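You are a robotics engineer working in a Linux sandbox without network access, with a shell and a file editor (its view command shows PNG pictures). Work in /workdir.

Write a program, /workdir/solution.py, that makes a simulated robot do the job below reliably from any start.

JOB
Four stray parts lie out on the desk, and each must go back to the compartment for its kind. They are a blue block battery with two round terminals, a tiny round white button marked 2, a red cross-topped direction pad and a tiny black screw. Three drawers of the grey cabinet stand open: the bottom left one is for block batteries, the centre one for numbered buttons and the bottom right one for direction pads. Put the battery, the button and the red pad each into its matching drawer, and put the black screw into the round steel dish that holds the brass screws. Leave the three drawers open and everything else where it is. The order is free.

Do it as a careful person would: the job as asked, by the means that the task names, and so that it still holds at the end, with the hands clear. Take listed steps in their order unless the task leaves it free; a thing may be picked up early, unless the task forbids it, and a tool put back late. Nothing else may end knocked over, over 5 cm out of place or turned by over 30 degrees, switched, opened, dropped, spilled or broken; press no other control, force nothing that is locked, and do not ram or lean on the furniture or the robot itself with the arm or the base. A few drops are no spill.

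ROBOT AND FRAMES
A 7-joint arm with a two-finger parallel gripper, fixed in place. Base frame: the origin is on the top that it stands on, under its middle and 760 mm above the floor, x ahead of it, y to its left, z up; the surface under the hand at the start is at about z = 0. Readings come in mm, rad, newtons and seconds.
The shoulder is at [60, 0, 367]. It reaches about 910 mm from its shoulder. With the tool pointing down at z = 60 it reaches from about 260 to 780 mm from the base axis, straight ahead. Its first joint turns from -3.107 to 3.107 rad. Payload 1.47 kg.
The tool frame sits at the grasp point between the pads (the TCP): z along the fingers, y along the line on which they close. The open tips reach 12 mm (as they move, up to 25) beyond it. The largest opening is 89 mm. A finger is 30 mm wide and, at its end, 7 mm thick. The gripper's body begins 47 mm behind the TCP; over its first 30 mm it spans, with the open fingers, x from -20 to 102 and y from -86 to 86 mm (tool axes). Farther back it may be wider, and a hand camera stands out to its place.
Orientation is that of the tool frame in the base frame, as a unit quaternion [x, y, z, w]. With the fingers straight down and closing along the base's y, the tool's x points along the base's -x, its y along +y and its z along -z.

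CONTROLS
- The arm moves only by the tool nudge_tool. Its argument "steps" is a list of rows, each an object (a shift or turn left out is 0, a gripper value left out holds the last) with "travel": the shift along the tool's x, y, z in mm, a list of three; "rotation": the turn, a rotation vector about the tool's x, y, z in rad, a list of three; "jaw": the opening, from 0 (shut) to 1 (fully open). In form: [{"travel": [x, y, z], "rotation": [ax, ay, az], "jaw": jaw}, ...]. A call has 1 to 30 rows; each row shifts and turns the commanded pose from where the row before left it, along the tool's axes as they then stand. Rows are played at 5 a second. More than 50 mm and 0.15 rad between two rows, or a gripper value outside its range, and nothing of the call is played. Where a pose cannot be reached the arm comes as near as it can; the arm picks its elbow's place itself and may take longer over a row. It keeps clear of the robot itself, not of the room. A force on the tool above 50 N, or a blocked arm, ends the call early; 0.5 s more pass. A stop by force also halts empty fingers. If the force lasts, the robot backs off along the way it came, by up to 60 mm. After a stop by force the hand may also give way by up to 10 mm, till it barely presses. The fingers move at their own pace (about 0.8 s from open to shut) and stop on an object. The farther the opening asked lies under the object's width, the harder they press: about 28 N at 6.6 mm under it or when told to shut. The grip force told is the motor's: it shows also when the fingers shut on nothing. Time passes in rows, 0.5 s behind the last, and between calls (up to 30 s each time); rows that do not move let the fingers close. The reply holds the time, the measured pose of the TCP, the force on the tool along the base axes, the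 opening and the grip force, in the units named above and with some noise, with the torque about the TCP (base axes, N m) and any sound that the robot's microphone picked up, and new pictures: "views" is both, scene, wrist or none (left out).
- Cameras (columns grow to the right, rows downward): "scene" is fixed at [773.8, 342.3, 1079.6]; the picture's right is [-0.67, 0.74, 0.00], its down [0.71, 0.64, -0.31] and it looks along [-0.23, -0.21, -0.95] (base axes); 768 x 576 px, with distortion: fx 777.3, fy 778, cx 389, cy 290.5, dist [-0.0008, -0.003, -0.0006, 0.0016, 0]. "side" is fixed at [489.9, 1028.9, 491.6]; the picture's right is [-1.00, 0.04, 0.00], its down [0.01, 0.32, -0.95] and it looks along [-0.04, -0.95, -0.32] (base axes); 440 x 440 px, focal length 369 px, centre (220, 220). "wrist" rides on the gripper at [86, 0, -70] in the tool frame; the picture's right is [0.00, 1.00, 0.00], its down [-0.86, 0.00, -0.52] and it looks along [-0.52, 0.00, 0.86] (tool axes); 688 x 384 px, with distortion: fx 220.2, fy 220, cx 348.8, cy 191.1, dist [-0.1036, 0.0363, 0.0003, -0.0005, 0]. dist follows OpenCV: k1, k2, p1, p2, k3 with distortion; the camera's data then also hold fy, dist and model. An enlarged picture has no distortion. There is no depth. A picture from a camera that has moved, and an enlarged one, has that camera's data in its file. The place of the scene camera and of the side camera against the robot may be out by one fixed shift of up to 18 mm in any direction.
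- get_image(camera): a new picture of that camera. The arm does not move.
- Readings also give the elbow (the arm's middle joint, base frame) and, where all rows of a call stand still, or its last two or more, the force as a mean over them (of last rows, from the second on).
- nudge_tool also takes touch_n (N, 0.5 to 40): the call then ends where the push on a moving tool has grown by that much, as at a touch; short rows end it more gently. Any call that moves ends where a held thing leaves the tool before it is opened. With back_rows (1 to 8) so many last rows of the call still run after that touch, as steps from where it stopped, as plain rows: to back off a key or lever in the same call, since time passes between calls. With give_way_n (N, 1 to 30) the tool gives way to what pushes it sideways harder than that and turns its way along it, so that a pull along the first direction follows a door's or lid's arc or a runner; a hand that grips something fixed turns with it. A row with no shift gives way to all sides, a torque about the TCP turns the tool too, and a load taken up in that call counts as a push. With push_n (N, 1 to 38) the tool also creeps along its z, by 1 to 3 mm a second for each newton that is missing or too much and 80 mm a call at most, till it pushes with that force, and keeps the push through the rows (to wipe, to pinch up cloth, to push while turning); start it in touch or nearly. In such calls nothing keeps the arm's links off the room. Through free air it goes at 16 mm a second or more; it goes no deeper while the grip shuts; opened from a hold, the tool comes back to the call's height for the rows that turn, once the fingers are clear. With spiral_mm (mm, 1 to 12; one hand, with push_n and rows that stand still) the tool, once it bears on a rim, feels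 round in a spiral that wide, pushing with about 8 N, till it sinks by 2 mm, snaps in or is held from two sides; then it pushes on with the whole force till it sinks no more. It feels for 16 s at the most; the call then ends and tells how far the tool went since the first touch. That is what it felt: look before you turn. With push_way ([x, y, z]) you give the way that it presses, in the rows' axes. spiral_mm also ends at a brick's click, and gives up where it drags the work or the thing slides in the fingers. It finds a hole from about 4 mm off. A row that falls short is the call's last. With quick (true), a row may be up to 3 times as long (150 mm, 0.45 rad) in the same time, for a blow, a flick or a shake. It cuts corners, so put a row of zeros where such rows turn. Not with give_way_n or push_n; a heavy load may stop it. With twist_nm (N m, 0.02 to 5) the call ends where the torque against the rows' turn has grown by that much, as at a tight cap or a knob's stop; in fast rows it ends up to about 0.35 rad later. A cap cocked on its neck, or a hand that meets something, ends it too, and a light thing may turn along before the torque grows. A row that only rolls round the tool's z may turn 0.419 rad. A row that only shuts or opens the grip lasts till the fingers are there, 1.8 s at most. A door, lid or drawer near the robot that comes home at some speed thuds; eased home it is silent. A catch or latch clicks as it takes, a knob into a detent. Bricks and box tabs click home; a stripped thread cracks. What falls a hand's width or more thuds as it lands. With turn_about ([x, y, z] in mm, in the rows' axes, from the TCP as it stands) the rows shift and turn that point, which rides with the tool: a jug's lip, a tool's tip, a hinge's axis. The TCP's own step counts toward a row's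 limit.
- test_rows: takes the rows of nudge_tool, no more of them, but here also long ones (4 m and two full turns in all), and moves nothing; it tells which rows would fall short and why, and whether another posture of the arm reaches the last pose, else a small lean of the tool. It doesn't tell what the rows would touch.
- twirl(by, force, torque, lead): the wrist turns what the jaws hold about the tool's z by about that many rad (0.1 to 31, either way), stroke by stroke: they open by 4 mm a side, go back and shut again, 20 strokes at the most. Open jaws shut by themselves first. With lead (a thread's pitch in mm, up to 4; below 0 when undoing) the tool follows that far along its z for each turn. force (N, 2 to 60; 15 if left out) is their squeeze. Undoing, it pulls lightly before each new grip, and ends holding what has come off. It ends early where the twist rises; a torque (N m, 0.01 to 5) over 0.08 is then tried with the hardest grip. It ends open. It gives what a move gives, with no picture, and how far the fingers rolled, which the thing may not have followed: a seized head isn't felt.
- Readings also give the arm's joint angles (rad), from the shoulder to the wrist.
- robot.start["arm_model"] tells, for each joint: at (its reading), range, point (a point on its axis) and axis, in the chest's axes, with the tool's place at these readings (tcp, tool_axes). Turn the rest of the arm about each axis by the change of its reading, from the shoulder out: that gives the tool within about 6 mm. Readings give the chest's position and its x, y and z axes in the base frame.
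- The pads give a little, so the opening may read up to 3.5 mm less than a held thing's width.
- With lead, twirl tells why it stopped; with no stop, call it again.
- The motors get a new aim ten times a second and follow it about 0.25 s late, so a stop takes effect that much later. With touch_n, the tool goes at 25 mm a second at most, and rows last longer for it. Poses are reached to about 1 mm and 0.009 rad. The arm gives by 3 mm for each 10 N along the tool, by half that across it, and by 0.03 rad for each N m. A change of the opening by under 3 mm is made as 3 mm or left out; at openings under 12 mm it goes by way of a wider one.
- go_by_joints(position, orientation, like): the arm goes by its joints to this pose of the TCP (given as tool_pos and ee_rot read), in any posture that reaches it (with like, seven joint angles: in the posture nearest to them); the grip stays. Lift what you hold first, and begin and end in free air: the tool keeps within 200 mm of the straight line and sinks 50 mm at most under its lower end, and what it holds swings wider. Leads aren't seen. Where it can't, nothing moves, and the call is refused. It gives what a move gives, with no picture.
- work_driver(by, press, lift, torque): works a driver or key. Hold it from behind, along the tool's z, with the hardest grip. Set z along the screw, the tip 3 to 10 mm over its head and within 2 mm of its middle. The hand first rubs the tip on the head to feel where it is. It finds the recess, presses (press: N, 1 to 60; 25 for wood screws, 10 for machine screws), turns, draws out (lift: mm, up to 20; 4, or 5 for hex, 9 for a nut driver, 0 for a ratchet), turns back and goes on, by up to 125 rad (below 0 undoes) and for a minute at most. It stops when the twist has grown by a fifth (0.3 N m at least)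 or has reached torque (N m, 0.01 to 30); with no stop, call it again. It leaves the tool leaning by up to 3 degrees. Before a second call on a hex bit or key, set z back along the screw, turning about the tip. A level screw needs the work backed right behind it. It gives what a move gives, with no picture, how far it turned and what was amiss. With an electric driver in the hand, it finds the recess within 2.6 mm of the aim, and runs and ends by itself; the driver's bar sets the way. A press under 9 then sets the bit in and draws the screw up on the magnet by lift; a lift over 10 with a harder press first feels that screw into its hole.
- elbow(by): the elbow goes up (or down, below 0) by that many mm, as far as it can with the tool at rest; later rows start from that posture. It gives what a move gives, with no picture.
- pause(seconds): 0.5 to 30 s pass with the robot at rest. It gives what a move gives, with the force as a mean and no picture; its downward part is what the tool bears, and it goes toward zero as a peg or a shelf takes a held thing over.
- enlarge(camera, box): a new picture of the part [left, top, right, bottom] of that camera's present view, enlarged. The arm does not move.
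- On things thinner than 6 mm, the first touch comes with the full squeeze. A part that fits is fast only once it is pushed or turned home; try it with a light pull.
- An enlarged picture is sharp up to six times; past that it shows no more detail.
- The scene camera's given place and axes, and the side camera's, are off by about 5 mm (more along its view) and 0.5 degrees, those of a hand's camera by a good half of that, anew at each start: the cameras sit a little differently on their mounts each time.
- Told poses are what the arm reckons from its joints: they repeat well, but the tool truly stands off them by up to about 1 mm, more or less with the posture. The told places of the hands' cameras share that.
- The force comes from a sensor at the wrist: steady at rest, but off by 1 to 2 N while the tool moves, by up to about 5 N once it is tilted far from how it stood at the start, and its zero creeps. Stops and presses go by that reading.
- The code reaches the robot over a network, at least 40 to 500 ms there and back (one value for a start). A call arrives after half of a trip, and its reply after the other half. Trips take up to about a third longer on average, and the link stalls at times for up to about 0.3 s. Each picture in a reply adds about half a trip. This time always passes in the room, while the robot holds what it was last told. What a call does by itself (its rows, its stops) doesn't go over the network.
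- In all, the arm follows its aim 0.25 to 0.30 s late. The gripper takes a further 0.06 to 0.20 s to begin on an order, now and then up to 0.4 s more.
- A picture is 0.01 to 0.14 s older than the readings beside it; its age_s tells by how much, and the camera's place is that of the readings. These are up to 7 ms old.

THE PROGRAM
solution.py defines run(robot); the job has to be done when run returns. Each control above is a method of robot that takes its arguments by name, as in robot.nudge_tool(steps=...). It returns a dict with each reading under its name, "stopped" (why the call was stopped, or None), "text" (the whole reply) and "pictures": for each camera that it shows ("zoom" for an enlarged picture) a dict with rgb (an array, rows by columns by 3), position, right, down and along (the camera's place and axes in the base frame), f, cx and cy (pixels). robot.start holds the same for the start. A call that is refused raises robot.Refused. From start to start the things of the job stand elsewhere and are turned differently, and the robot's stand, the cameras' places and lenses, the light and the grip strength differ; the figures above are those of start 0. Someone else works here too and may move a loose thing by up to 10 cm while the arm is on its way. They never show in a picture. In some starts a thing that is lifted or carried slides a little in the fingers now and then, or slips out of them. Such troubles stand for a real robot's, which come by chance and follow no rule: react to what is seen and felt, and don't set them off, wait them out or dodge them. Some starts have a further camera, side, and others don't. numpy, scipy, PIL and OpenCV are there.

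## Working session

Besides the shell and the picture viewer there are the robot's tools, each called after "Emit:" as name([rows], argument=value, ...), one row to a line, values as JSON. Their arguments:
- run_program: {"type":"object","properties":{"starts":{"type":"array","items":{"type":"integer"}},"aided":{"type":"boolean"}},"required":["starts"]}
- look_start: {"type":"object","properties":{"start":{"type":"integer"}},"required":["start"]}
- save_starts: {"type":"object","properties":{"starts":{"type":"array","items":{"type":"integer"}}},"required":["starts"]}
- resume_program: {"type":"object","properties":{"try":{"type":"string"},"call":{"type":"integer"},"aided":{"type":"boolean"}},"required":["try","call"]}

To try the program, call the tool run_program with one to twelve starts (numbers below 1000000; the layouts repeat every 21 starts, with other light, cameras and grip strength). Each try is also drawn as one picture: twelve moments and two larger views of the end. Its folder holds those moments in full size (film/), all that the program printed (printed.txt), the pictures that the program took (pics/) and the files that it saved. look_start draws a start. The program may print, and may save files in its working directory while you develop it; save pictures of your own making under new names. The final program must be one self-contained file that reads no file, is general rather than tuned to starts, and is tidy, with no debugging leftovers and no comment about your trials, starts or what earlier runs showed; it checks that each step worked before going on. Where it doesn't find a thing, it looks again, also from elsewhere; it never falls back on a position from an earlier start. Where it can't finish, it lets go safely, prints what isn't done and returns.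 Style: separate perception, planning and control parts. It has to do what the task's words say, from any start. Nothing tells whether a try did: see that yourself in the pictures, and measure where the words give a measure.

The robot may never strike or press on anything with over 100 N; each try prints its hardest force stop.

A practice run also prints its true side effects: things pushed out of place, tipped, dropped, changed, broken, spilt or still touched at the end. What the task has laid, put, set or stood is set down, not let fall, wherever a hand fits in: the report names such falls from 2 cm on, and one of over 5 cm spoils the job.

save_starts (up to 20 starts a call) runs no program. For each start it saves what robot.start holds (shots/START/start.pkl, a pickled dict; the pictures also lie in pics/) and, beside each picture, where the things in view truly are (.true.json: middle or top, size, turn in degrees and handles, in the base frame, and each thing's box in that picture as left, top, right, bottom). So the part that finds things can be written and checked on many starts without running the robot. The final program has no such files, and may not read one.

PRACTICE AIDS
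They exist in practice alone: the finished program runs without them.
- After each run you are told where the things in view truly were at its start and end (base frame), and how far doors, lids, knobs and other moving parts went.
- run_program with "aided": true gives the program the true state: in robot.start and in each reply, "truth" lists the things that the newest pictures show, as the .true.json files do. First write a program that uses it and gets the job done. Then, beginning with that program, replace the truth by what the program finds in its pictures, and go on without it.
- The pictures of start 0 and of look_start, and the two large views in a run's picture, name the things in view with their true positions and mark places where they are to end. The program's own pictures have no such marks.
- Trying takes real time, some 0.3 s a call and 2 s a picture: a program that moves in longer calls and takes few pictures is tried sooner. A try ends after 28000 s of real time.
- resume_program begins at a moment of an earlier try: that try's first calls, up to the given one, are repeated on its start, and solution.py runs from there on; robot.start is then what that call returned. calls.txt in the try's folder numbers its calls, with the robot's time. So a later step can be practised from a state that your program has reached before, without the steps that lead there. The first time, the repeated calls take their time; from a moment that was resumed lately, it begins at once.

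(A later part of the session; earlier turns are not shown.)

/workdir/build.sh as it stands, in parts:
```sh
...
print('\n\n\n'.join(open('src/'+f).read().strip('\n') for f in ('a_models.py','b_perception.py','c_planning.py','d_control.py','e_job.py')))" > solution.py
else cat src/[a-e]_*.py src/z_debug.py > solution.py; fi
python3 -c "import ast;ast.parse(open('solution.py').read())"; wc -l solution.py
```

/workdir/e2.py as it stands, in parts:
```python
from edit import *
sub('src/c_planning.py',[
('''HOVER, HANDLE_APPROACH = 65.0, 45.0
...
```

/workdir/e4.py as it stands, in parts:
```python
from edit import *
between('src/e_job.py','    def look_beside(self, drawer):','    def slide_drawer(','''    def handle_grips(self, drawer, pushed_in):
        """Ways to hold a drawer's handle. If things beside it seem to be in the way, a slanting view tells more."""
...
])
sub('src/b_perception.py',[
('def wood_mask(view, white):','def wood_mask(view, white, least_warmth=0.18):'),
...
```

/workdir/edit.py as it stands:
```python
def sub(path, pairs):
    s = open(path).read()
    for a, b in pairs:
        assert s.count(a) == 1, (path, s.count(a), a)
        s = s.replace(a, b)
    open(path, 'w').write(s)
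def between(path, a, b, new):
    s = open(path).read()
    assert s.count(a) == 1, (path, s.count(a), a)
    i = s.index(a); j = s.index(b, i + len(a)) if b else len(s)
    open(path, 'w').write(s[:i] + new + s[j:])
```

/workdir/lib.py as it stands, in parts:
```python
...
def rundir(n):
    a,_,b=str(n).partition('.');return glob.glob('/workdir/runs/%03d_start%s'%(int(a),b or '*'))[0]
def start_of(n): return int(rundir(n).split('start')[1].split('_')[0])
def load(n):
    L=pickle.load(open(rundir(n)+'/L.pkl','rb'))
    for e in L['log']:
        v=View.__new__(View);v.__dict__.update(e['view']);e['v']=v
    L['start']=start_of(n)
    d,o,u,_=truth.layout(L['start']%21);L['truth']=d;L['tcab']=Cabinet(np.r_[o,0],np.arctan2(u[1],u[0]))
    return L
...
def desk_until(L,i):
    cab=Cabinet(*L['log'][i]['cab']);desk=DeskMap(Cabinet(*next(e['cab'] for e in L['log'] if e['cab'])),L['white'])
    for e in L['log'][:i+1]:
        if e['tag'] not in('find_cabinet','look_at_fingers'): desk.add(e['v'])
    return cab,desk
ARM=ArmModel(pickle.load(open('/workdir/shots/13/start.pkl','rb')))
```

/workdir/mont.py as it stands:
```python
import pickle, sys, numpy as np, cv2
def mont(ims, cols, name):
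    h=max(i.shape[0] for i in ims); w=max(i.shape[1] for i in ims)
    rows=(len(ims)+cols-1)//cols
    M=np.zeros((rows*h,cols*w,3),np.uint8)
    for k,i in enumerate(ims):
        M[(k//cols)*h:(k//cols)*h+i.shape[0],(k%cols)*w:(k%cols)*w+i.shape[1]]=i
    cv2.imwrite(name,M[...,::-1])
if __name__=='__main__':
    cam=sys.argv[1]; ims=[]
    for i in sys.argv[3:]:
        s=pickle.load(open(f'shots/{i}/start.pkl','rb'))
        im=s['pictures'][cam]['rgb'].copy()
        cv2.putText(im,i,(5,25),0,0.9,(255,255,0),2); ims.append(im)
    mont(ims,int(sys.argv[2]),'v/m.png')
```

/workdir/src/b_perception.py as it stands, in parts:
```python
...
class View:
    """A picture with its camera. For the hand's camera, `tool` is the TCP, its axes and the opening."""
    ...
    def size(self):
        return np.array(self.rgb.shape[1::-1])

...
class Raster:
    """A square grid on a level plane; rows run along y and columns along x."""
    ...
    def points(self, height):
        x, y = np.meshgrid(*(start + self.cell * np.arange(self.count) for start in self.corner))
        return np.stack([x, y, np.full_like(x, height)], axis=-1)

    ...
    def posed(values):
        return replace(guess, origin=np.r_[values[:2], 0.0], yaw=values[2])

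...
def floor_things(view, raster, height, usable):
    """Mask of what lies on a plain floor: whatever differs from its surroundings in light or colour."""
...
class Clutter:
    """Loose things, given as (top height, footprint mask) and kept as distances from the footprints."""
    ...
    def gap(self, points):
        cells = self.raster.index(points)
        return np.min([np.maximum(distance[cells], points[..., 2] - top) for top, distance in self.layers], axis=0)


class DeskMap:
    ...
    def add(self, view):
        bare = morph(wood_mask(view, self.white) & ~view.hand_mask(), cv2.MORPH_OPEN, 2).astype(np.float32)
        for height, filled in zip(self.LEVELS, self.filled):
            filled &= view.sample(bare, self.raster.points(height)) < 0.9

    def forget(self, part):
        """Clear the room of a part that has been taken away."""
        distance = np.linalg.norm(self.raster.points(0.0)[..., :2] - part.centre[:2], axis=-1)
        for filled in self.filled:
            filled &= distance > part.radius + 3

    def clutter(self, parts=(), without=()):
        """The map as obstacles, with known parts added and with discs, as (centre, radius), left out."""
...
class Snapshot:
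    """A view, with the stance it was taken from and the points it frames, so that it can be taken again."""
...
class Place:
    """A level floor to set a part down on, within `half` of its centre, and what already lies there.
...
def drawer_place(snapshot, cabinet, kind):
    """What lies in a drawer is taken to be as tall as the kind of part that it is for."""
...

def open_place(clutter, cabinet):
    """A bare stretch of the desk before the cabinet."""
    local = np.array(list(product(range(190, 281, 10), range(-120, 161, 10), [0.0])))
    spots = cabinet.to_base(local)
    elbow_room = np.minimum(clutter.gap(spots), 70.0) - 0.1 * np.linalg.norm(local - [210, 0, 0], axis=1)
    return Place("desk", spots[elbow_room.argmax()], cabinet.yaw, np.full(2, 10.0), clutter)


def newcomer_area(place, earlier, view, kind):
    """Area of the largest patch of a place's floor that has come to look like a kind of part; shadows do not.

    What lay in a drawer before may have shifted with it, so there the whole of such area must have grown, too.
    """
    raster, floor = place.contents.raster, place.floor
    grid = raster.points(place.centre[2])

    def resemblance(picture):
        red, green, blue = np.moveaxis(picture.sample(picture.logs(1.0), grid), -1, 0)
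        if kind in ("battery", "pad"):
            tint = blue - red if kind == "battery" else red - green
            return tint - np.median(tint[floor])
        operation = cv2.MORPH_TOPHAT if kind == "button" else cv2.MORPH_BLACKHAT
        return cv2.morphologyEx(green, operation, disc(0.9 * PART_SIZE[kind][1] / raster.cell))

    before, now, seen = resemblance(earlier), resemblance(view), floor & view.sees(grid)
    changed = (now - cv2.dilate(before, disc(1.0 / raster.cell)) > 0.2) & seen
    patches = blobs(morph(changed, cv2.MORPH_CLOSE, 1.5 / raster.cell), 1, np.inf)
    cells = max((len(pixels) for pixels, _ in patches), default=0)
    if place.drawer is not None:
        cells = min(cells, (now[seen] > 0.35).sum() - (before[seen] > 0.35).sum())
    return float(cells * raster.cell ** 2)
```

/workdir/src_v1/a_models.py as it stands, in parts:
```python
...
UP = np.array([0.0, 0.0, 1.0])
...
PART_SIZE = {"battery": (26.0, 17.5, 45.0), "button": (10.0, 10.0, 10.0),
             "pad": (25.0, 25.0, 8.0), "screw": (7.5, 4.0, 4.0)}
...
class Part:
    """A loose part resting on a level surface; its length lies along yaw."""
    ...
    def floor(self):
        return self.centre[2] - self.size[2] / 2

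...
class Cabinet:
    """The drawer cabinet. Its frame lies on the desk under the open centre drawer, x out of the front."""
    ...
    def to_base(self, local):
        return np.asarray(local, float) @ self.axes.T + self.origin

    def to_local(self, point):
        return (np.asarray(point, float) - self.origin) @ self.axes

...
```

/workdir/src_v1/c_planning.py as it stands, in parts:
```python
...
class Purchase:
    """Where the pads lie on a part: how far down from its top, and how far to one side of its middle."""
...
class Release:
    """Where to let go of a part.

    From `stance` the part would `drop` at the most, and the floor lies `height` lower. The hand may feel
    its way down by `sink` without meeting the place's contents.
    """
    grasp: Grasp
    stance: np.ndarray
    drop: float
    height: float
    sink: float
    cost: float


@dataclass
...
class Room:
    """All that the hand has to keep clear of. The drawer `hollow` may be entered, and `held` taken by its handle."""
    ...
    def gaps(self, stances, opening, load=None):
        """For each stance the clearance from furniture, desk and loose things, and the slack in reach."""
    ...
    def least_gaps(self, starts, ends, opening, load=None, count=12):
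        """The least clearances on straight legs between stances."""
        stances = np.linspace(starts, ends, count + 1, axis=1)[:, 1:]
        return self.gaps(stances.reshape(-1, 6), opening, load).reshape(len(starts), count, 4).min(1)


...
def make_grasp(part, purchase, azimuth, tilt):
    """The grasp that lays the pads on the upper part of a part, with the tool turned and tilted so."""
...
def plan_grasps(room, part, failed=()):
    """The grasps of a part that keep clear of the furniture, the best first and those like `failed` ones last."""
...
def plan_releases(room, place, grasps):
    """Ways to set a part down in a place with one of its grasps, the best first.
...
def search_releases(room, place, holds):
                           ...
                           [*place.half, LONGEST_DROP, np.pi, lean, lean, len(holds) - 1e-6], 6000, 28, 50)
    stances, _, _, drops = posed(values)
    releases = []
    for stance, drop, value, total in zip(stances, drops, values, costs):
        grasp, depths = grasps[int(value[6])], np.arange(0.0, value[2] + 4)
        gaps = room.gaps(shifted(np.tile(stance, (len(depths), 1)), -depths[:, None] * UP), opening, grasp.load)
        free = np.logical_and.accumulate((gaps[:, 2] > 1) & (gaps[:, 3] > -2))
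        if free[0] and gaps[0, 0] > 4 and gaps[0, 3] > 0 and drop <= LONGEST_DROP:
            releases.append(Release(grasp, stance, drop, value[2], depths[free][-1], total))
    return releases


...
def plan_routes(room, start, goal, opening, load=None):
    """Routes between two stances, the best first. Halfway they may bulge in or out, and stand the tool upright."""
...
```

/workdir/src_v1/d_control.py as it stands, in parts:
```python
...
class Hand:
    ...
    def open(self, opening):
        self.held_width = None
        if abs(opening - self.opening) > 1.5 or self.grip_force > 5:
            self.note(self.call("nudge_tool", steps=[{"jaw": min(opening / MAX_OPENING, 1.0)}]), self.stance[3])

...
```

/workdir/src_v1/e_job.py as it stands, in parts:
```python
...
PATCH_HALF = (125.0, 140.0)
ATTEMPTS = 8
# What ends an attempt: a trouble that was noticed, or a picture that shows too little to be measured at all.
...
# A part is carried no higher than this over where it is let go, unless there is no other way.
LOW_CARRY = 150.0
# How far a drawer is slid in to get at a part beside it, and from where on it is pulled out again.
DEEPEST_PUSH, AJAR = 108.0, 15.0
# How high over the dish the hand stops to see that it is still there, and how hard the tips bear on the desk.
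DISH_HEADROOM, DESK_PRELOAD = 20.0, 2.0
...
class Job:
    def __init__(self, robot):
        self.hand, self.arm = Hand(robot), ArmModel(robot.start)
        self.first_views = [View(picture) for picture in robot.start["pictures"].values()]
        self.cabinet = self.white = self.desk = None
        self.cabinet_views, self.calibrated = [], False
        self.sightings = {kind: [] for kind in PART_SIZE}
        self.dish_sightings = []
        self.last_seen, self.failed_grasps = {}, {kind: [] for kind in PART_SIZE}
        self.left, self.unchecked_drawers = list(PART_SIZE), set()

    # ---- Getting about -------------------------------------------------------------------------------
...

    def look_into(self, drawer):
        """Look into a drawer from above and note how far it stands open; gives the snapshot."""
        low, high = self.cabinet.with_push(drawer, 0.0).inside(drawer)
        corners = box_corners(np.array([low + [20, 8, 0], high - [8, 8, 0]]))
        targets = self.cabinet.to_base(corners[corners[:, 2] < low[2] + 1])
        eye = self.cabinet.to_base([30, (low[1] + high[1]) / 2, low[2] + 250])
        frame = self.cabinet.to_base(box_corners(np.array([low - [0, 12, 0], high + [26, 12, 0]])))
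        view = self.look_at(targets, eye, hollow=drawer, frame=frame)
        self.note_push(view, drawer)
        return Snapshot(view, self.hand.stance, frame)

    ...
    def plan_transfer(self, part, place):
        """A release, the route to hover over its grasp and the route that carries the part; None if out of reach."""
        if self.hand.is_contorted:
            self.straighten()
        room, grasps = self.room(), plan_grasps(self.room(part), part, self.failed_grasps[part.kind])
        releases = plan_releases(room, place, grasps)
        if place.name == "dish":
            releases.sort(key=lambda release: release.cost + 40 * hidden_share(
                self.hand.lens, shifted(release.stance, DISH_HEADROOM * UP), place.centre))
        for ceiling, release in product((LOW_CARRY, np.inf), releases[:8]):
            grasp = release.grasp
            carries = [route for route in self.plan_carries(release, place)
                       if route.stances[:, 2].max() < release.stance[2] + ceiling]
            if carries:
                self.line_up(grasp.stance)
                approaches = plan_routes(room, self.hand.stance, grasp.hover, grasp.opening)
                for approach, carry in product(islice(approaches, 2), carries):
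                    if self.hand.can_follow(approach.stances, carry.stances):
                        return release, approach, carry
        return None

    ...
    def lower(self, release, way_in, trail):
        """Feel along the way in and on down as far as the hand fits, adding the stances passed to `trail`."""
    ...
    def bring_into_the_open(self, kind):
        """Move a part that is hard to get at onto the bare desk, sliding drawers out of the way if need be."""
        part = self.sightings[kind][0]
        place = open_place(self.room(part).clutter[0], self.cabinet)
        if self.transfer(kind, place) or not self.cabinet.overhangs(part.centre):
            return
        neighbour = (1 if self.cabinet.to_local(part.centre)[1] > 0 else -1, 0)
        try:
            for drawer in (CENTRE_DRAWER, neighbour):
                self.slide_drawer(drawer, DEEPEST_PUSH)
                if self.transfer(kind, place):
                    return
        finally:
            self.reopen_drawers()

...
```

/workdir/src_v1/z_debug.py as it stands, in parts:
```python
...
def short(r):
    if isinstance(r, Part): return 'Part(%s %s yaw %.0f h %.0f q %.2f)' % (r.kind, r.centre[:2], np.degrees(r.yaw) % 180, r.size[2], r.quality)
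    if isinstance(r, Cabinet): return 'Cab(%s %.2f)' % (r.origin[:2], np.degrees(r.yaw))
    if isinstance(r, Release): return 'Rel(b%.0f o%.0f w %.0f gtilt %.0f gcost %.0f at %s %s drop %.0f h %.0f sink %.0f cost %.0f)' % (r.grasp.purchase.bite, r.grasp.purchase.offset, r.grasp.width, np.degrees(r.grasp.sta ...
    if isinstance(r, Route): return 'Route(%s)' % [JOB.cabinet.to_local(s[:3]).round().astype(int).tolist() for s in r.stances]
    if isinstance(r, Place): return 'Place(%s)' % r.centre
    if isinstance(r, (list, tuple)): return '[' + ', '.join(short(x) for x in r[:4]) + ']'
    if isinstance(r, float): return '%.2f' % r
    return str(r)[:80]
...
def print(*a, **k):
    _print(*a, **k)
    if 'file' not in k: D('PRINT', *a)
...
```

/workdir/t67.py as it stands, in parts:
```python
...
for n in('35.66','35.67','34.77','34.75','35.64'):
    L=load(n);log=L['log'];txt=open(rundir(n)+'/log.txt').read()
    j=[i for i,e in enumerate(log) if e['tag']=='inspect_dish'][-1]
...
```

View /workdir/v/m.png

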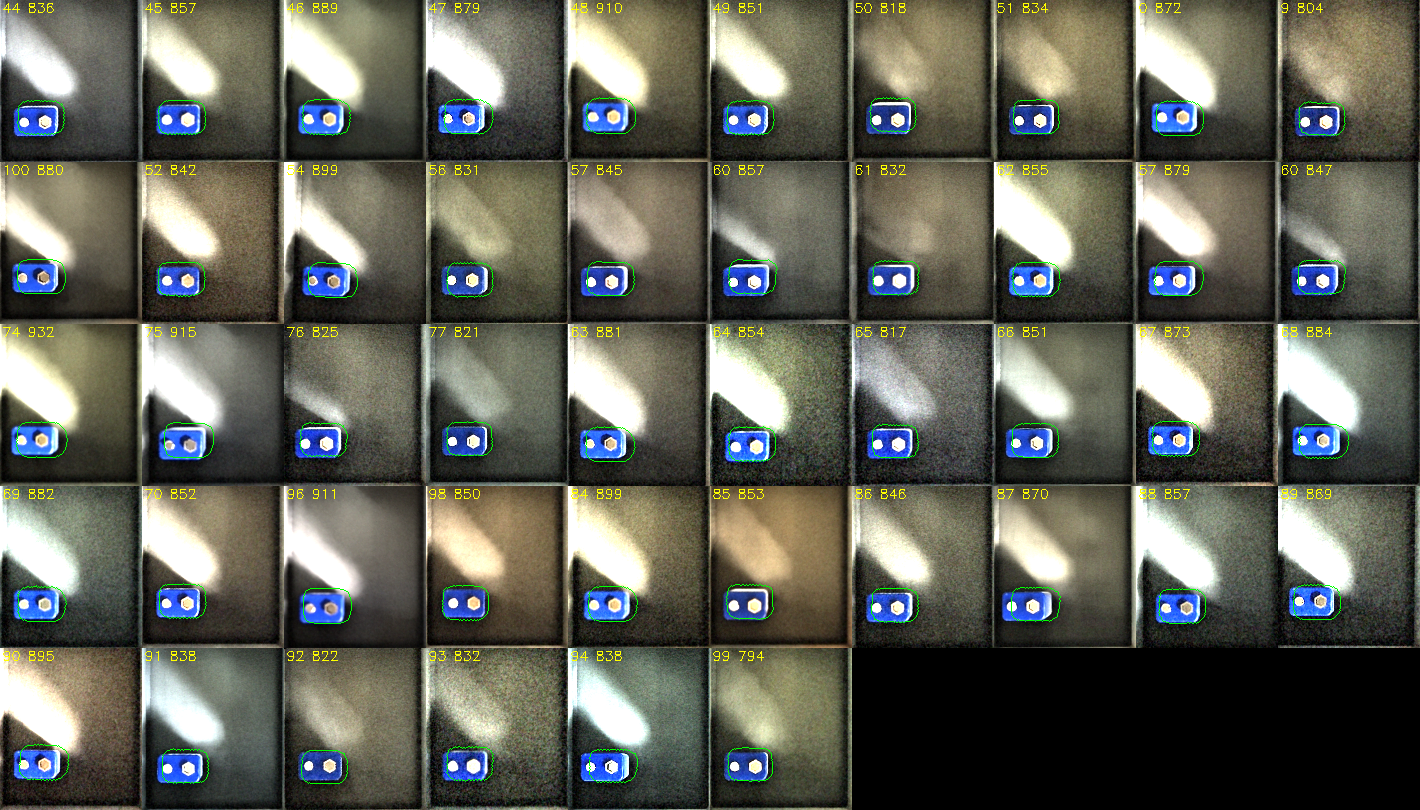

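```bash
cd /workdir; cat > t92.py <<'E'
from lib import *
import lib
items=[it for it in pickle.load(open('drawer_views.pkl','rb')) if it['kind']=='battery']
half=int(sys.argv[1]); modes=sys.argv[2].split(',')
new_blue=lib.blue_things
far={0,5,6,1,4,7,14,20,3,11,8}
for it in sorted(items,key=lambda it:it['start']%21)[half::2]:
    v=View.__new__(View);v.__dict__.update(it['view']);cab=Cabinet(*it['cab'])
    out=[]
    for mode in modes:
        lib.blue_things=new_blue if mode=='new' else (lambda view,raster,h,usable: floor_things(view,raster,h-45,usable))
        place=drawer_place(Snapshot(v,it['stance'],None),cab,'battery')
        part=Part('battery',cab.to_base([210,-40,22.5]),cab.yaw+0.6,PART_SIZE['battery'])
        room=Room(ARM,cab,(Clutter(Raster(part.centre,600,6.0),[(2.0,np.zeros(Raster(part.centre,600,6.0).points(0.0).shape[:2],bool))]),))
        rel=plan_releases(room,place,plan_grasps(room,part))
        if rel:
            r=rel[0];out.append('n%2d b%.0f o%2.0f w%.0f t%3.0f at %s d%.0f hang %2.0f c%.0f'%(len(rel),r.grasp.purchase.bite,r.grasp.purchase.offset,r.grasp.width,np.degrees(r.grasp.stance[5]),cab.to_local(r.grasp.load.posed(r.stance)[0])[:2].round().astype(int),r.drop,r.height-r.sink,r.cost))
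        else: out.append('NONE')
    print('L%02d s%3d'%(it['start']%21,it['start']),' | '.join(out),flush=True)
E
(OMP_NUM_THREADS=1 OPENBLAS_NUM_THREADS=1 python3 t92.py 0 old,new > o0.txt 2>&1 & OMP_NUM_THREADS=1 OPENBLAS_NUM_THREADS=1 python3 t92.py 1 old,new > o1.txt 2>&1; wait); sort o0.txt o1.txt
```

```text
L00 s  0 n 3 b11 o 0 w18 t-50 at [  52 -103] d37 hang 11 c44 | n 4 b11 o 0 w18 t-50 at [  53 -105] d37 hang 15 c40
L00 s 63 n 3 b11 o 0 w18 t-50 at [  53 -106] d35 hang 14 c44 | n 3 b11 o 0 w18 t-50 at [  53 -106] d35 hang 15 c38
L00 s 84 n 2 b11 o 0 w18 t 65 at [ 54 -97] d39 hang 15 c49 | n 3 b11 o 0 w26 t 25 at [  41 -106] d44 hang  5 c39
L01 s 64 n16 b11 o 0 w26 t 10 at [ 32 -97] d34 hang  9 c23 | n29 b19 o 0 w18 t-35 at [  11 -132] d16 hang -4 c12
L01 s 85 n21 b19 o 0 w18 t-35 at [ -10 -130] d21 hang -3 c19 | n22 b19 o 0 w18 t-35 at [   8 -134] d23 hang -4 c12
L02 s 44 n24 b19 o 0 w18 t-30 at [ -18 -132] d21 hang -4 c11 | n29 b19 o 0 w18 t-20 at [   7 -132] d14 hang -3 c7
L02 s 65 n24 b19 o 0 w18 t-30 at [ -14 -128] d18 hang -4 c11 | n31 b19 o 0 w18 t-25 at [   8 -133] d16 hang -3 c8
L02 s 86 n29 b19 o 0 w18 t-35 at [ -14 -124] d21 hang -4 c15 | n29 b19 o 0 w18 t-20 at [   6 -129] d15 hang -4 c5
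L03 s 45 n20 b19 o 0 w18 t-35 at [ -17 -129] d14 hang -4 c11 | n30 b19 o 0 w18 t-20 at [   5 -130] d15 hang -4 c7
L03 s 66 n25 b19 o 0 w18 t-35 at [ -14 -134] d20 hang -3 c11 | n28 b19 o 0 w18 t-20 at [   5 -132] d15 hang -3 c7
L03 s 87 n23 b19 o 0 w18 t-30 at [ -16 -127] d17 hang -4 c9 | n32 b19 o 0 w18 t-20 at [   6 -131] d14 hang -4 c5
L04 s 46 n10 b11 o 0 w18 t-50 at [  52 -103] d35 hang 11 c32 | n15 b11 o 0 w26 t 15 at [  32 -104] d37 hang  9 c27
L04 s 67 n 8 b11 o 0 w18 t-50 at [  51 -103] d36 hang 11 c31 | n13 b11 o 0 w26 t 15 at [  31 -107] d37 hang  9 c27
L04 s 88 n 4 b11 o 0 w18 t-50 at [  53 -102] d34 hang 17 c41 | n18 b11 o 0 w26 t 15 at [  33 -104] d39 hang 10 c30
L05 s 47 n 3 b11 o 0 w18 t-50 at [  52 -104] d37 hang 11 c38 | n 4 b11 o 0 w18 t-50 at [  52 -105] d36 hang 15 c37
L05 s 68 n 3 b11 o 0 w18 t-50 at [  53 -104] d35 hang 15 c40 | n 3 b19 o 0 w18 t-50 at [  53 -103] d43 hang 24 c42
L05 s 89 n 4 b11 o 0 w18 t-50 at [  52 -104] d37 hang 10 c46 | n 3 b11 o 0 w18 t-50 at [  53 -107] d35 hang 10 c36
L06 s 48 n 4 b11 o 0 w18 t-50 at [  52 -104] d36 hang 11 c43 | n 4 b11 o 0 w18 t 55 at [  52 -104] d38 hang 16 c41
L06 s 69 n 3 b11 o 0 w18 t-50 at [  52 -104] d37 hang 15 c40 | n 3 b11 o 0 w26 t 25 at [  41 -108] d45 hang -3 c40
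L06 s 90 n 3 b11 o 0 w18 t-50 at [  52 -104] d36 hang  8 c37 | n 4 b11 o 0 w18 t 55 at [  50 -105] d36 hang 16 c41
L07 s 49 n24 b19 o 0 w18 t-30 at [ -16 -133] d19 hang -3 c10 | n30 b19 o 0 w18 t-20 at [   7 -134] d17 hang -3 c6
L07 s 70 n21 b19 o 0 w18 t-40 at [ -17 -125] d22 hang -3 c12 | n28 b19 o 0 w18 t-20 at [   3 -130] d15 hang -4 c5
L07 s 91 n23 b19 o 0 w18 t-30 at [ -16 -133] d18 hang -3 c10 | n31 b19 o 0 w18 t-20 at [   7 -131] d15 hang -4 c6
L08 s 50 n25 b19 o 0 w18 t-40 at [  -9 -135] d25 hang -3 c16 | n29 b19 o 0 w18 t-35 at [   7 -130] d21 hang -3 c13
L08 s 92 n16 b11 o 0 w18 t 10 at [ 36 -99] d32 hang 10 c21 | n28 b19 o 0 w18 t-35 at [   9 -133] d22 hang -4 c12
L09 s  9 n34 b19 o 0 w18 t-35 at [   3 -130] d29 hang 14 c23 | n29 b19 o 0 w18 t-30 at [   8 -132] d17 hang -4 c12
L09 s 51 n19 b19 o 0 w18 t-40 at [  -8 -134] d25 hang -4 c15 | n25 b11 o 0 w18 t-35 at [   9 -134] d15 hang -3 c12
L09 s 93 n21 b11 o 0 w18 t 10 at [ 36 -98] d31 hang 10 c20 | n27 b19 o 0 w18 t-35 at [   8 -134] d22 hang -4 c12
L10 s 52 n23 b19 o 0 w18 t-30 at [ -16 -133] d19 hang -3 c11 | n24 b19 o 0 w18 t-20 at [   6 -131] d17 hang -4 c7
L10 s 94 n22 b19 o 0 w18 t-35 at [ -17 -130] d23 hang  5 c12 | n32 b19 o 0 w18 t-20 at [   6 -130] d15 hang -4 c5
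L11 s 74 n 2 b11 o 0 w18 t 65 at [ 53 -99] d40 hang 10 c52 | n 1 b11 o 0 w18 t 60 at [  53 -105] d41 hang 17 c54
L12 s 54 n41 b19 o 0 w26 t-30 at [  -4 -113] d14 hang -3 c3 | n31 b19 o 0 w18 t-15 at [  13 -116] d14 hang -3 c1
L12 s 75 n44 b19 o 0 w18 t-20 at [ -20 -125] d15 hang -3 c3 | n26 b19 o 0 w18 t-15 at [  11 -116] d14 hang -4 c1
L12 s 96 n40 b19 o 0 w18 t-25 at [  -7 -116] d14 hang -3 c2 | n30 b19 o 0 w18 t-15 at [  14 -116] d14 hang -3 c1
L13 s 76 n29 b19 o 0 w18 t-20 at [ -17 -125] d15 hang -3 c5 | n29 b19 o 0 w18 t-20 at [   8 -125] d14 hang -3 c4
L14 s 56 n26 b19 o 0 w18 t-40 at [ -14 -134] d26 hang -3 c16 | n26 b19 o 0 w18 t-35 at [   8 -129] d22 hang -3 c12
L14 s 77 n19 b19 o 0 w18 t-35 at [  -5 -131] d21 hang -3 c16 | n29 b11 o 0 w18 t-35 at [   7 -134] d15 hang -4 c13
L14 s 98 n19 b11 o 0 w18 t 10 at [ 35 -97] d30 hang 10 c19 | n27 b19 o 0 w18 t-35 at [   8 -133] d23 hang -4 c13
L15 s 57 n14 b11 o 0 w18 t 10 at [ 35 -96] d30 hang 10 c19 | n29 b11 o 0 w18 t-35 at [   8 -134] d15 hang -3 c12
L15 s 57 n26 b11 o 0 w18 t-45 at [ -14 -134] d20 hang -3 c19 | n25 b19 o 0 w18 t-35 at [   9 -133] d22 hang -4 c12
L15 s 99 n24 b19 o 0 w18 t-40 at [  -7 -133] d27 hang -3 c17 | n28 b11 o 0 w18 t-35 at [   7 -133] d15 hang -4 c13
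L16 s100 n47 b19 o 0 w18 t-25 at [ -13 -120] d14 hang -4 c3 | n30 b19 o 0 w18 t-15 at [  11 -118] d14 hang -4 c1
L18 s 60 n26 b19 o 0 w18 t-20 at [ -20 -125] d15 hang -4 c5 | n33 b19 o 0 w18 t-20 at [   4 -130] d14 hang -4 c3
L18 s 60 n30 b19 o 0 w18 t-25 at [ -14 -122] d19 hang -3 c8 | n34 b19 o 0 w18 t-20 at [   2 -129] d14 hang -4 c4
L19 s 61 n34 b19 o 0 w18 t-20 at [ -10 -126] d15 hang -3 c5 | n28 b19 o 0 w18 t-20 at [   4 -129] d14 hang -3 c4
L20 s 62 n 7 b11 o 0 w18 t-50 at [  52 -103] d36 hang 12 c31 | n14 b11 o 0 w18 t 15 at [  33 -102] d36 hang  9 c28
```

```bash
cd /workdir; grep -n "class ArmModel" -A52 src/a_models.py | cut -d- -f2- ; sed -n 20,49p src/a_models.py; cat > t93.py <<'E'
from lib import *
import lib
L=load('38.89')
ids=[i for i,e in enumerate(L['log']) if e['tag']=='look_into'][:8]
new_blue=lib.blue_things
for i,(xy,yaw) in zip([ids[0],ids[4],ids[5],ids[6],ids[7]],[((688.4,337.2),120),((748.8,305.6),48),((644.7,303.8),100),((668.9,293.3),26),((666.8,295.6),105)]):
    cab=Cabinet(*L['log'][i+1]['cab']); _,desk=desk_until(L,i)
    v=L['log'][i]['v']
    part=Part('battery',np.array([*xy,22.5]),np.radians(yaw),PART_SIZE['battery'])
    room=Room(ARM,cab,(desk.clutter([], [(part.centre,part.radius+12)]),))
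    grasps=plan_grasps(room,part)
    g={}
    for x in grasps:
        if x.square: g.setdefault((x.width,x.purchase.bite,x.purchase.offset),set()).add(round(np.degrees(x.stance[5])))
    print(i,np.degrees(part.yaw-cab.yaw).round(),[(k,min(t),max(t)) for k,t in list(g.items())[:5]])
    for mode in('old','new'):
        lib.blue_things=new_blue if mode=='new' else (lambda view,raster,h,usable: floor_things(view,raster,h-45,usable))
        place=drawer_place(Snapshot(v,L['log'][i]['stance'],None),cab,'battery')
        rel=plan_releases(room,place,grasps)
        print('  ',mode,len(rel))
        for r in rel[:3]: print('      b%.0f o%.0f w%.0f t%.0f'%(r.grasp.purchase.bite,r.grasp.purchase.offset,r.grasp.width,np.degrees(r.grasp.stance[5])),cab.to_local(r.grasp.load.posed(r.stance)[0]).round(),np.degrees(r.stance[3:]-[cab.yaw,0,0]).round(),'d%.0f h%.0f s%.0f c%.0f'%(r.drop,r.height,r.sink,r.cost),replace(room,hollow=place.drawer,clutter=(place.contents,)).gaps(r.stance[None],r.grasp.release_opening,r.grasp.load)[0].round(1))
E
python3 t93.py
```

```text
253:class ArmModel:
    """The arm's reach, from the joint axes that the robot reports."""

    def __init__(self, start):
        model = start["arm_model"]
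        chest, chest_axes = np.array(start["chest position"]), np.array(start["chest axes"])
        _, self.shoulder, _, elbow, _, wrist, _ = np.array(model["point"]) @ chest_axes + chest
        self.upper_arm, self.forearm = np.linalg.norm(elbow - self.shoulder), np.linalg.norm(wrist - elbow)
        to_wrist = np.array(model["tool_axes"]) @ np.subtract(model["point"][5], model["tcp"])
        self.wrist_back, self.wrist_aside = -to_wrist[2], np.hypot(*to_wrist[:2])

    def elbow(self, wrist):
        """Where the elbow stands when it is upright over the line from the shoulder to the wrist."""
        offset = wrist - self.shoulder
        span = np.linalg.norm(offset, axis=-1, keepdims=True)
        raised = (self.upper_arm ** 2 + span ** 2 - self.forearm ** 2) / (2 * self.upper_arm * span)
        pitch = np.arcsin(offset[..., 2:] / span) + np.arccos(np.clip(raised, -1, 1))
        return self.shoulder + self.upper_arm * (unit(offset * [1, 1, 0]) * np.cos(pitch) + UP * np.sin(pitch))

    def wrist(self, stances):
        """Where the wrist joint would be, and how far the last joint would be turned from its middle."""
        axes = attitude(stances)
        along = axes[..., 2]
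        wrist = behind = stances[..., :3] - self.wrist_back * along
        for _ in range(2):
            inward = self.elbow(wrist) - behind
            aside = unit(inward - along * (inward * along).sum(-1, keepdims=True))
            wrist = behind + self.wrist_aside * aside
        return wrist, np.arccos(np.clip(-(aside * axes[..., 0]).sum(-1), -1, 1))

    def slack(self, stances):
        """How far stances lie within the arm's reach: 30 is at ease, and below zero is out of it.

        A steeply tilted hand may bend the wrist down or to either side, but not up: there it would turn over.
        """
        wrist, twist = self.wrist(stances)
        offset = wrist - self.shoulder
        outer = self.upper_arm + self.forearm - 4 - np.linalg.norm(offset, axis=-1)
        inner = (np.linalg.norm(offset[..., :2], axis=-1) - 145) / 4
        across = unit(np.cross(UP, offset))
        sideways, downward = ((attitude(stances)[..., 2] * way).sum(-1)
                              for way in (across, np.cross(across, unit(wrist - self.elbow(wrist)))))
        bend = downward + 0.7 * np.abs(sideways) - 0.15 + 3 * np.maximum(0.4 - np.abs(stances[..., 5]), 0)
        return np.min([outer, inner, 30 * (2.8 - twist), 100 * bend], axis=0)

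# ======================================================================================================
# Models
# ======================================================================================================

UP = np.array([0.0, 0.0, 1.0])
CORNER_SIGNS = np.array(list(product((-1.0, 1.0), repeat=3)))

MAX_OPENING = 88.9
# The edges of a finger that the hand's camera sees against the desk, as (x, out from the pad, on from the tip).
FINGER_OUTLINE = [[(13.8, 8.6, -11), (13.8, 8.6, -3.5)], [(14.7, 7, -1.5), (14.7, 2.5, -1.5)],
                  [(10, 0, -2.4), (-10, 0, -2.4)], [(-13.8, 0, -8), (-13.8, 0, -36)]]
DRAWER_PITCH, ROW_PITCH = 116.0, 77.0
DRAWER_HALF, DRAWER_WALL = 54.0, 3.0
DRAWER_FRONT, CABINET_FRONT = 75.0, -45.0
DRAWER_BOTTOM, DRAWER_FLOOR, DRAWER_RIM = 8.0, 12.0, 76.0
HANDLE_HALF, HANDLE_DEPTH, HANDLE_HEIGHT = 32.5, 16.0, 47.0
LABEL_HEIGHT = 26.0
CABINET_HALF, CABINET_TOP = 181.0, 238.0
DISH_RADIUS, DISH_RIM, DISH_FLOOR, DISH_FLOOR_RADIUS = 49.5, 24.0, 14.5, 40.0
DISH_SIZE = (2 * DISH_RADIUS, 2 * DISH_RADIUS, DISH_RIM)
# The robot's round foot, the plate on it and the arm's column.
STAND = np.array([[[-112.0, -112.0, 0.0], [112.0, 112.0, 68.0]],
                  [[-280.0, -228.0, 68.0], [142.0, 228.0, 102.0]],
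                  [[-25.0, -85.0, 102.0], [135.0, 85.0, 440.0]]])

# (column, row) of each part's drawer; columns count to the right as one faces the cabinet.
DRAWER_OF = {"battery": (-1, 0), "button": (0, 1), "pad": (1, 0)}
CENTRE_DRAWER = DRAWER_OF["button"]
# Length, width and height of each part as it normally rests; the battery's is without its terminals.
13 -15.0 [((26.0, 19.0, 0.0), 0, 30), ((26.0, 11.0, 0.0), 0, 30), ((17.5, 19.0, 0.0), -15, 15), ((26.0, 19.0, -8.0), 0, 30), ((17.5, 11.0, 0.0), -15, 15)]
   old 0
   new 1
      b11 o0 w26 t25 [  41. -108.   66.] [-92.  -4.  22.] d45 h30 s33 c39 [ 5.8 42.   6.5  1.9]
32 -87.0 [((17.5, 19.0, 0.0), -35, 35), ((17.5, 11.0, 0.0), -40, 40), ((26.0, 19.0, 0.0), -50, 50), ((17.5, 19.0, -8.0), -40, 35), ((17.5, 19.0, 8.0), -35, 40)]
   old 0
   new 1
      b11 o0 w18 t25 [  47. -105.   65.] [-91.  -3.  21.] d45 h29 s25 c42 [ 5.  41.5  4.1  2. ]
37 -35.0 [((26.0, 19.0, 0.0), -35, 35), ((17.5, 19.0, 0.0), -25, 40), ((26.0, 11.0, 0.0), -35, 35), ((17.5, 11.0, 0.0), -25, 40), ((26.0, 19.0, 8.0), -35, 35)]
   old 0
   new 1
      b11 o0 w18 t25 [  45. -106.   66.] [-92.  -4.  21.] d45 h30 s25 c41 [ 6.  41.8  3.7  2. ]
41 -109.0 [((17.5, 19.0, 0.0), -5, 25), ((26.0, 19.0, 0.0), -45, 45), ((17.5, 11.0, 0.0), -5, 25), ((26.0, 11.0, 0.0), -45, 45), ((17.5, 19.0, 8.0), -5, 25)]
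   old 0
   new 1
      b11 o0 w18 t25 [  44. -106.   65.] [-92.  -4.  21.] d45 h30 s25 c44 [ 4.9 41.6  4.1  2.1]
45 -30.0 [((26.0, 19.0, 0.0), -30, 30), ((17.5, 19.0, 0.0), -25, 30), ((26.0, 11.0, 0.0), -30, 30), ((17.5, 11.0, 0.0), -25, 30), ((26.0, 19.0, 8.0), -30, 30)]
   old 0
   new 1
      b11 o0 w26 t25 [  42. -107.   64.] [-92.  -3.  22.] d43 h29 s24 c44 [ 4.8 40.5  5.8  0.7]
```

```bash
cd /workdir; cat > t94.py <<'E'
from lib import *
def steep_map(run):
    L=load(run)
    i=[i for i,e in enumerate(L['log']) if e['tag']=='look_into'][0]
    cab=Cabinet(*L['log'][i+1]['cab']); _,desk=desk_until(L,i)
    known=[Part(k,np.r_[L['truth'][n][:2],PART_SIZE[k][2]/2],0.0,PART_SIZE[k]) for k,n in()]
    return L,cab,desk,i
if __name__=='__main__':
  for run in sys.argv[1:]:
    L,cab,desk,i=steep_map(run)
    clutter=desk.clutter([],[])
    room=Room(ARM,cab,(clutter,))
    print(run,'shoulder',cab.to_local(ARM.shoulder).round(),'now',cab.to_local(open_place(clutter,cab).centre))
    ys=range(-120,241,40); print('      ',''.join('%12d'%y for y in ys))
    for x in range(190,391,40):
        row=''
        for y in ys:
            n=0;c=cab.to_base([x,y,22.5])
            for yaw in np.radians(np.arange(0,180,15)):
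                part=Part('battery',c,cab.yaw+yaw,PART_SIZE['battery'])
                gs=[make_grasp(part,Purchase(bite=11.0),part.yaw+t,np.radians(tl)) for t in(0,np.pi) for tl in(-50,55,60)]
                g=room.least_gaps(np.array([k.hover for k in gs]),np.array([k.stance for k in gs]),gs[0].opening,count=5)
                n+=((g[:,0]>3)&(g[:,1]>-.5)&(g[:,3]>2)&(g[:,2]>0)).any()
            row+='  %2d g%3.0f r%2.0f'%(n,min(clutter.gap(c[None]*[1,1,0])[0],199),np.linalg.norm((c-ARM.shoulder)[:2])/10)
        print('%5d'%x,row)
E
python3 t94.py 38.89 38.84 34.74
```

```text
38.89 shoulder [427. 595. 367.] now [270.  -0.   0.]
               -120         -80         -40           0          40          80         120         160         200         240
  190    0 g 27 r75   0 g 14 r72   2 g 41 r68   5 g 40 r64   7 g 11 r60   8 g 39 r57   7 g 34 r53   7 g 47 r50   8 g 32 r46   3 g 27 r43
  230    0 g 18 r74   0 g -4 r70   6 g 34 r67   7 g 42 r63   8 g 19 r59   8 g 44 r55   8 g 71 r51   7 g 86 r48  11 g 69 r44   8 g 66 r41
  270    0 g 36 r73   1 g 25 r69   7 g 51 r65   8 g 73 r62   7 g 59 r58   7 g 72 r54   7 g 98 r50  10 g123 r46  12 g109 r43  11 g105 r39
  310    0 g 51 r73   3 g 54 r69   5 g 70 r65   7 g105 r61   8 g 97 r57   7 g109 r53   7 g126 r49  12 g132 r45  12 g114 r41  11 g100 r37
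  350    0 g 10 r72   3 g 19 r68   4 g 54 r64   5 g 89 r60   7 g 92 r56   8 g102 r52   8 g110 r48  12 g 91 r44  12 g 77 r40  12 g 60 r36
  390    0 g-29 r72   0 g 10 r68   5 g 48 r64   5 g 52 r60   6 g 51 r56   7 g 65 r52   7 g 78 r48  10 g 56 r44  10 g 36 r40  10 g 27 r36
38.84 shoulder [430. 590. 367.] now [210.  -0.   0.]
               -120         -80         -40           0          40          80         120         160         200         240
  190    4 g 81 r75   4 g122 r71   5 g144 r67   6 g157 r64   7 g120 r60   7 g 82 r56   7 g 66 r53   7 g 46 r49   2 g 22 r46   0 g 23 r42
  230    3 g 84 r74   4 g111 r70   5 g106 r66   6 g120 r62   7 g136 r59   8 g120 r55   8 g 88 r51   7 g 49 r47   2 g 15 r44   2 g 28 r40
  270    4 g 84 r73   4 g 71 r69   4 g 69 r65   6 g 82 r61   7 g100 r57   7 g128 r53   7 g 90 r50  10 g 50 r46   4 g 14 r42   4 g 27 r39
  310    2 g 48 r72   4 g 34 r68   4 g 28 r64   7 g 48 r60   6 g 83 r56   7 g121 r52   7 g104 r49  12 g 69 r45  11 g 51 r41  11 g 58 r37
  350    0 g 11 r71   0 g 14 r68   0 g -7 r64   5 g 30 r60   7 g 71 r56   8 g104 r52   8 g117 r48  12 g105 r44  12 g 91 r40  11 g 67 r36
  390    0 g-29 r71   0 g 10 r67   0 g 23 r63   4 g 46 r59   6 g 55 r55   7 g 65 r51   7 g 80 r47  10 g111 r43  10 g 77 r39  10 g 40 r35
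34.74 shoulder [462. 594. 367.] now [210.   0.   0.]
               -120         -80         -40           0          40          80         120         160         200         240
  190    5 g 84 r76   6 g122 r73   5 g162 r69   6 g172 r65   7 g132 r62   8 g 94 r58   6 g 67 r55   3 g 52 r51   3 g 29 r48   1 g 18 r45
  230    4 g 84 r75   5 g125 r71   5 g148 r67   7 g155 r64   8 g117 r60   8 g 80 r56   4 g 39 r53   3 g 14 r49   1 g 19 r46   1 g -8 r42
  270    3 g 84 r74   5 g 94 r70   7 g110 r66   8 g125 r62   8 g122 r59   6 g 81 r55   6 g 44 r51   1 g 17 r47   1 g -7 r44   6 g 34 r40
  310    4 g 48 r73   4 g 56 r69   6 g 70 r65   5 g109 r61   6 g129 r57   6 g 98 r54   7 g 71 r50  10 g 40 r46   7 g 29 r42   7 g 50 r39
  350    0 g 10 r72   3 g 16 r68   4 g 54 r64   5 g 89 r60   6 g 92 r56   5 g101 r53   4 g 94 r49   9 g 78 r45   8 g 67 r41  10 g 80 r37
  390    0 g-29 r72   0 g 10 r68   5 g 48 r64   5 g 52 r60   6 g 51 r56   8 g 64 r52   8 g 77 r48  11 g109 r44  10 g104 r40   9 g122 r36
```

```bash
cd /workdir; python3 - <<'E'
from edit import *
between('src/b_perception.py','def open_place(clutter, cabinet):','def newcomer_area','''def open_place(clutter, cabinet, shoulder):
    """A bare stretch of the desk before the cabinet, at a distance where the hand may come from any side."""
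    local = np.array(list(product(range(190, 351, 10), range(-120, 201, 10), [0.0])))
    spots = cabinet.to_base(local)
    strain = np.maximum(np.abs(np.linalg.norm((spots - shoulder)[:, :2], axis=1) - 410) - 40, 0)
    merit = np.minimum(clutter.gap(spots), 90.0) - 0.1 * np.linalg.norm(local - [210, 0, 0], axis=1) - 0.3 * strain
    return Place("desk", spots[merit.argmax()], cabinet.yaw, np.full(2, 10.0), clutter)


''')
sub('src/c_planning.py',[
('''    From `stance` the part would `drop` at the most, and the floor lies `height` lower. The hand may feel
    its way down by `sink` without meeting the place's contents.
''','''    From `stance` the part would `drop` at the most, and the floor lies `height` lower. The hand may feel
    its way down by `sink` without meeting the place's contents, and should end `hang` over the floor.
'''),
('''    sink: float
    cost: float
''','''    sink: float
    hang: float
    cost: float
'''),
('''            releases.append(Release(grasp, stance, drop, value[2], depths[free][-1], total))
''','''            deepest = depths[np.logical_and.accumulate(free & (gaps[:, 0] > 0))][-1]
            releases.append(Release(grasp, stance, drop, value[2], depths[free][-1], value[2] - deepest, total))
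''')])
sub('src/e_job.py',[
('ATTEMPTS = 8','ATTEMPTS = 12'),
('''LOW_CARRY = 150.0
''','''LOW_CARRY = 150.0
# Rather than let a part go from higher than this in a drawer, the hand first takes it anew on the open desk.
LOW_RELEASE = 18.0
'''),
('''        self.left, self.unchecked_drawers = list(PART_SIZE), set()
''','''        self.left, self.laid_out, self.unchecked_drawers = list(PART_SIZE), set(), set()
'''),
('''        releases = plan_releases(room, place, grasps)
        if place.name == "dish":
''','''        releases = plan_releases(room, place, grasps)
        if place.name == "drawer" and part.kind not in self.laid_out:
            releases = [release for release in releases if release.hang < LOW_RELEASE]
        if place.name == "dish":
'''),
('''        place = open_place(self.room(part).clutter[0], self.cabinet)
''','''        place = open_place(self.room(part).clutter[0], self.cabinet, self.arm.shoulder)
        self.laid_out.add(kind)
''')])
sub('src/z_debug.py',[("sink %.0f cost","sink %.0f hang %.0f cost"),("r.sink, r.cost","r.sink, r.hang, r.cost")])
E
cat > t95.py <<'E'
# planning chain for the battery: direct from the start pose, else from the regrasp spot at several turns
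from lib import *
import os,re
runs=sys.argv[1:]
def first(room,place,part,desk,cab,fussy):
    r0=Room(ARM,cab,(desk.clutter(others,[(part.centre,part.radius+5+part.size[2]/6)]),))
    rel=plan_releases(room,place,plan_grasps(r0,part))
    n=len(rel)
    if fussy: rel=[r for r in rel if r.hang<18]
    for r in rel[:8]:
        rm=replace(r0,hollow=place.drawer,clutter=(*r0.clutter,place.contents))
        if next(iter(plan_routes(rm,r.grasp.stance,r.stance,r.grasp.release_opening,r.grasp.load)),None) is not None:
            return 'n%d t%.0f d%.0f hang%.0f c%.0f'%(n,np.degrees(r.grasp.stance[5]),r.drop,r.hang,r.cost)
    return 'NONE(%d)'%n
for run in runs:
    L=load(run)
    i=[i for i,e in enumerate(L['log']) if e['tag']=='look_into'][0]
    cab=Cabinet(*L['log'][i+1]['cab']); _,desk=desk_until(L,i+1)
    place=drawer_place(Snapshot(L['log'][i]['v'],L['log'][i]['stance'],None),cab,'battery')
    txt=open(rundir(run)+'/log.txt').read()
    def found(kind):
        m=re.search(r'Part\(%s \[ *(-?[\d.]+) +(-?[\d.]+) *\] yaw (\d+) h (\d+) q 1.00'%kind,txt)
        return m and Part(kind,np.array([float(m[1]),float(m[2]),PART_SIZE[kind][2]/2]),np.radians(float(m[3])),PART_SIZE[kind])
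    others=[p for p in map(found,('button','pad','screw')) if p]
    part=found('battery')
    room=Room(ARM,cab,(desk.clutter(others,[]),))
    out=[first(room,place,part,desk,cab,True)]
    desk.forget(part)
    spot=open_place(desk.clutter(others,[]),cab,ARM.shoulder).centre
    for yaw in (0,45,90,135):
        out.append(first(room,place,Part('battery',spot+22.5*UP,cab.yaw+np.radians(yaw),PART_SIZE['battery']),desk,cab,False))
    print(run,'L%d'%(start_of(run)%21),'direct',out[0],'| spot',cab.to_local(spot)[:2].round(),'r%.0f'%np.linalg.norm((spot-ARM.shoulder)[:2]),' | '.join(out[1:]),flush=True)
E
export OMP_NUM_THREADS=1 OPENBLAS_NUM_THREADS=1
(python3 t95.py 38.89 38.84 34.74 38.88 37.98 38.85 38.86 37.96 > o0.txt 2>&1 & python3 t95.py 38.90 35.68 35.69 35.63 35.67 34.77 34.60 34.76 > o1.txt 2>&1; wait); cat o0.txt o1.txt
```

```text
38.89 L5 direct NONE(1) | spot [280. 170.] r450 n3 t-50 d35 hang15 c34 | n5 t-50 d35 hang15 c35 | n3 t-50 d35 hang15 c37 | n3 t-50 d35 hang15 c35
38.84 L0 direct NONE(3) | spot [330. 150.] r452 n3 t-50 d40 hang15 c46 | n3 t-50 d36 hang17 c40 | n3 t-50 d36 hang16 c41 | n3 t55 d36 hang16 c44
34.74 L11 direct NONE(2) | spot [350. 160.] r448 n1 t65 d41 hang23 c55 | NONE(0) | NONE(1) | n1 t60 d38 hang19 c57
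38.88 L4 direct n5 t20 d38 hang16 c28 | spot [260. 180.] r428 n14 t15 d36 hang14 c26 | n14 t-50 d37 hang16 c31 | n13 t-50 d37 hang16 c31 | n13 t15 d36 hang15 c28
37.98 L14 direct NONE(0) | spot [340. 110.] r443 n20 t-35 d21 hang0 c13 | n22 t-35 d18 hang-1 c12 | n24 t-35 d18 hang-1 c12 | n21 t-35 d24 hang-3 c13
38.85 L1 direct n21 t10 d36 hang16 c43 | spot [240.  80.] r501 n27 t-40 d23 hang-3 c12 | n24 t-35 d23 hang-3 c11 | n23 t-35 d23 hang-3 c11 | n23 t-40 d23 hang-4 c12
38.86 L2 direct n29 t-25 d14 hang-4 c5 | spot [340.  60.] r483 n30 t-20 d15 hang-4 c5 | n34 t-25 d15 hang-4 c5 | n33 t-25 d14 hang-3 c5 | n35 t-25 d15 hang-3 c6
37.96 L12 direct n41 t-10 d14 hang-3 c18 | spot [200. -20.] r371 n25 t-15 d14 hang-3 c1 | n30 t-15 d14 hang-3 c2 | n30 t-15 d14 hang-4 c1 | n25 t-15 d14 hang-4 c1
38.90 L6 direct NONE(3) | spot [250.  80.] r542 n3 t-50 d34 hang15 c40 | n3 t25 d45 hang23 c46 | n2 t25 d45 hang24 c41 | n3 t-50 d34 hang15 c40
35.68 L5 direct NONE(1) | spot [270. 170.] r450 n4 t-50 d42 hang23 c42 | n3 t-50 d36 hang17 c38 | n3 t-50 d36 hang16 c41 | n3 t-50 d44 hang25 c41
35.69 L6 direct NONE(2) | spot [250.  80.] r544 n3 t-50 d35 hang16 c35 | n2 t25 d45 hang25 c41 | n3 t25 d45 hang25 c41 | n2 t-50 d35 hang16 c36
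35.63 L0 direct NONE(4) | spot [340. 150.] r451 n5 t-50 d36 hang16 c36 | n4 t-50 d35 hang15 c35 | n3 t-50 d35 hang16 c40 | n4 t-50 d35 hang15 c36
35.67 L4 direct n4 t20 d37 hang15 c27 | spot [250. 170.] r442 n12 t15 d37 hang16 c27 | n12 t15 d37 hang14 c28 | n13 t15 d36 hang13 c26 | n11 t15 d37 hang16 c27
34.77 L14 direct n6 t60 d32 hang12 c49 | spot [310. 110.] r448 n21 t-35 d23 hang-3 c11 | n21 t-35 d19 hang-1 c11 | n22 t-35 d15 hang-4 c11 | n24 t-35 d23 hang-3 c12
34.60 L18 direct NONE(0) | spot [330.  60.] r445 n33 t-20 d14 hang-4 c4 | n37 t-25 d14 hang-3 c3 | n27 t-25 d14 hang-4 c3 | n34 t-20 d15 hang-3 c4
34.76 L13 direct NONE(0) | spot [330.  60.] r445 n32 t-20 d15 hang-4 c4 | n34 t-20 d14 hang-3 c3 | n35 t-20 d14 hang-4 c3 | n36 t-20 d14 hang-4 c4
```

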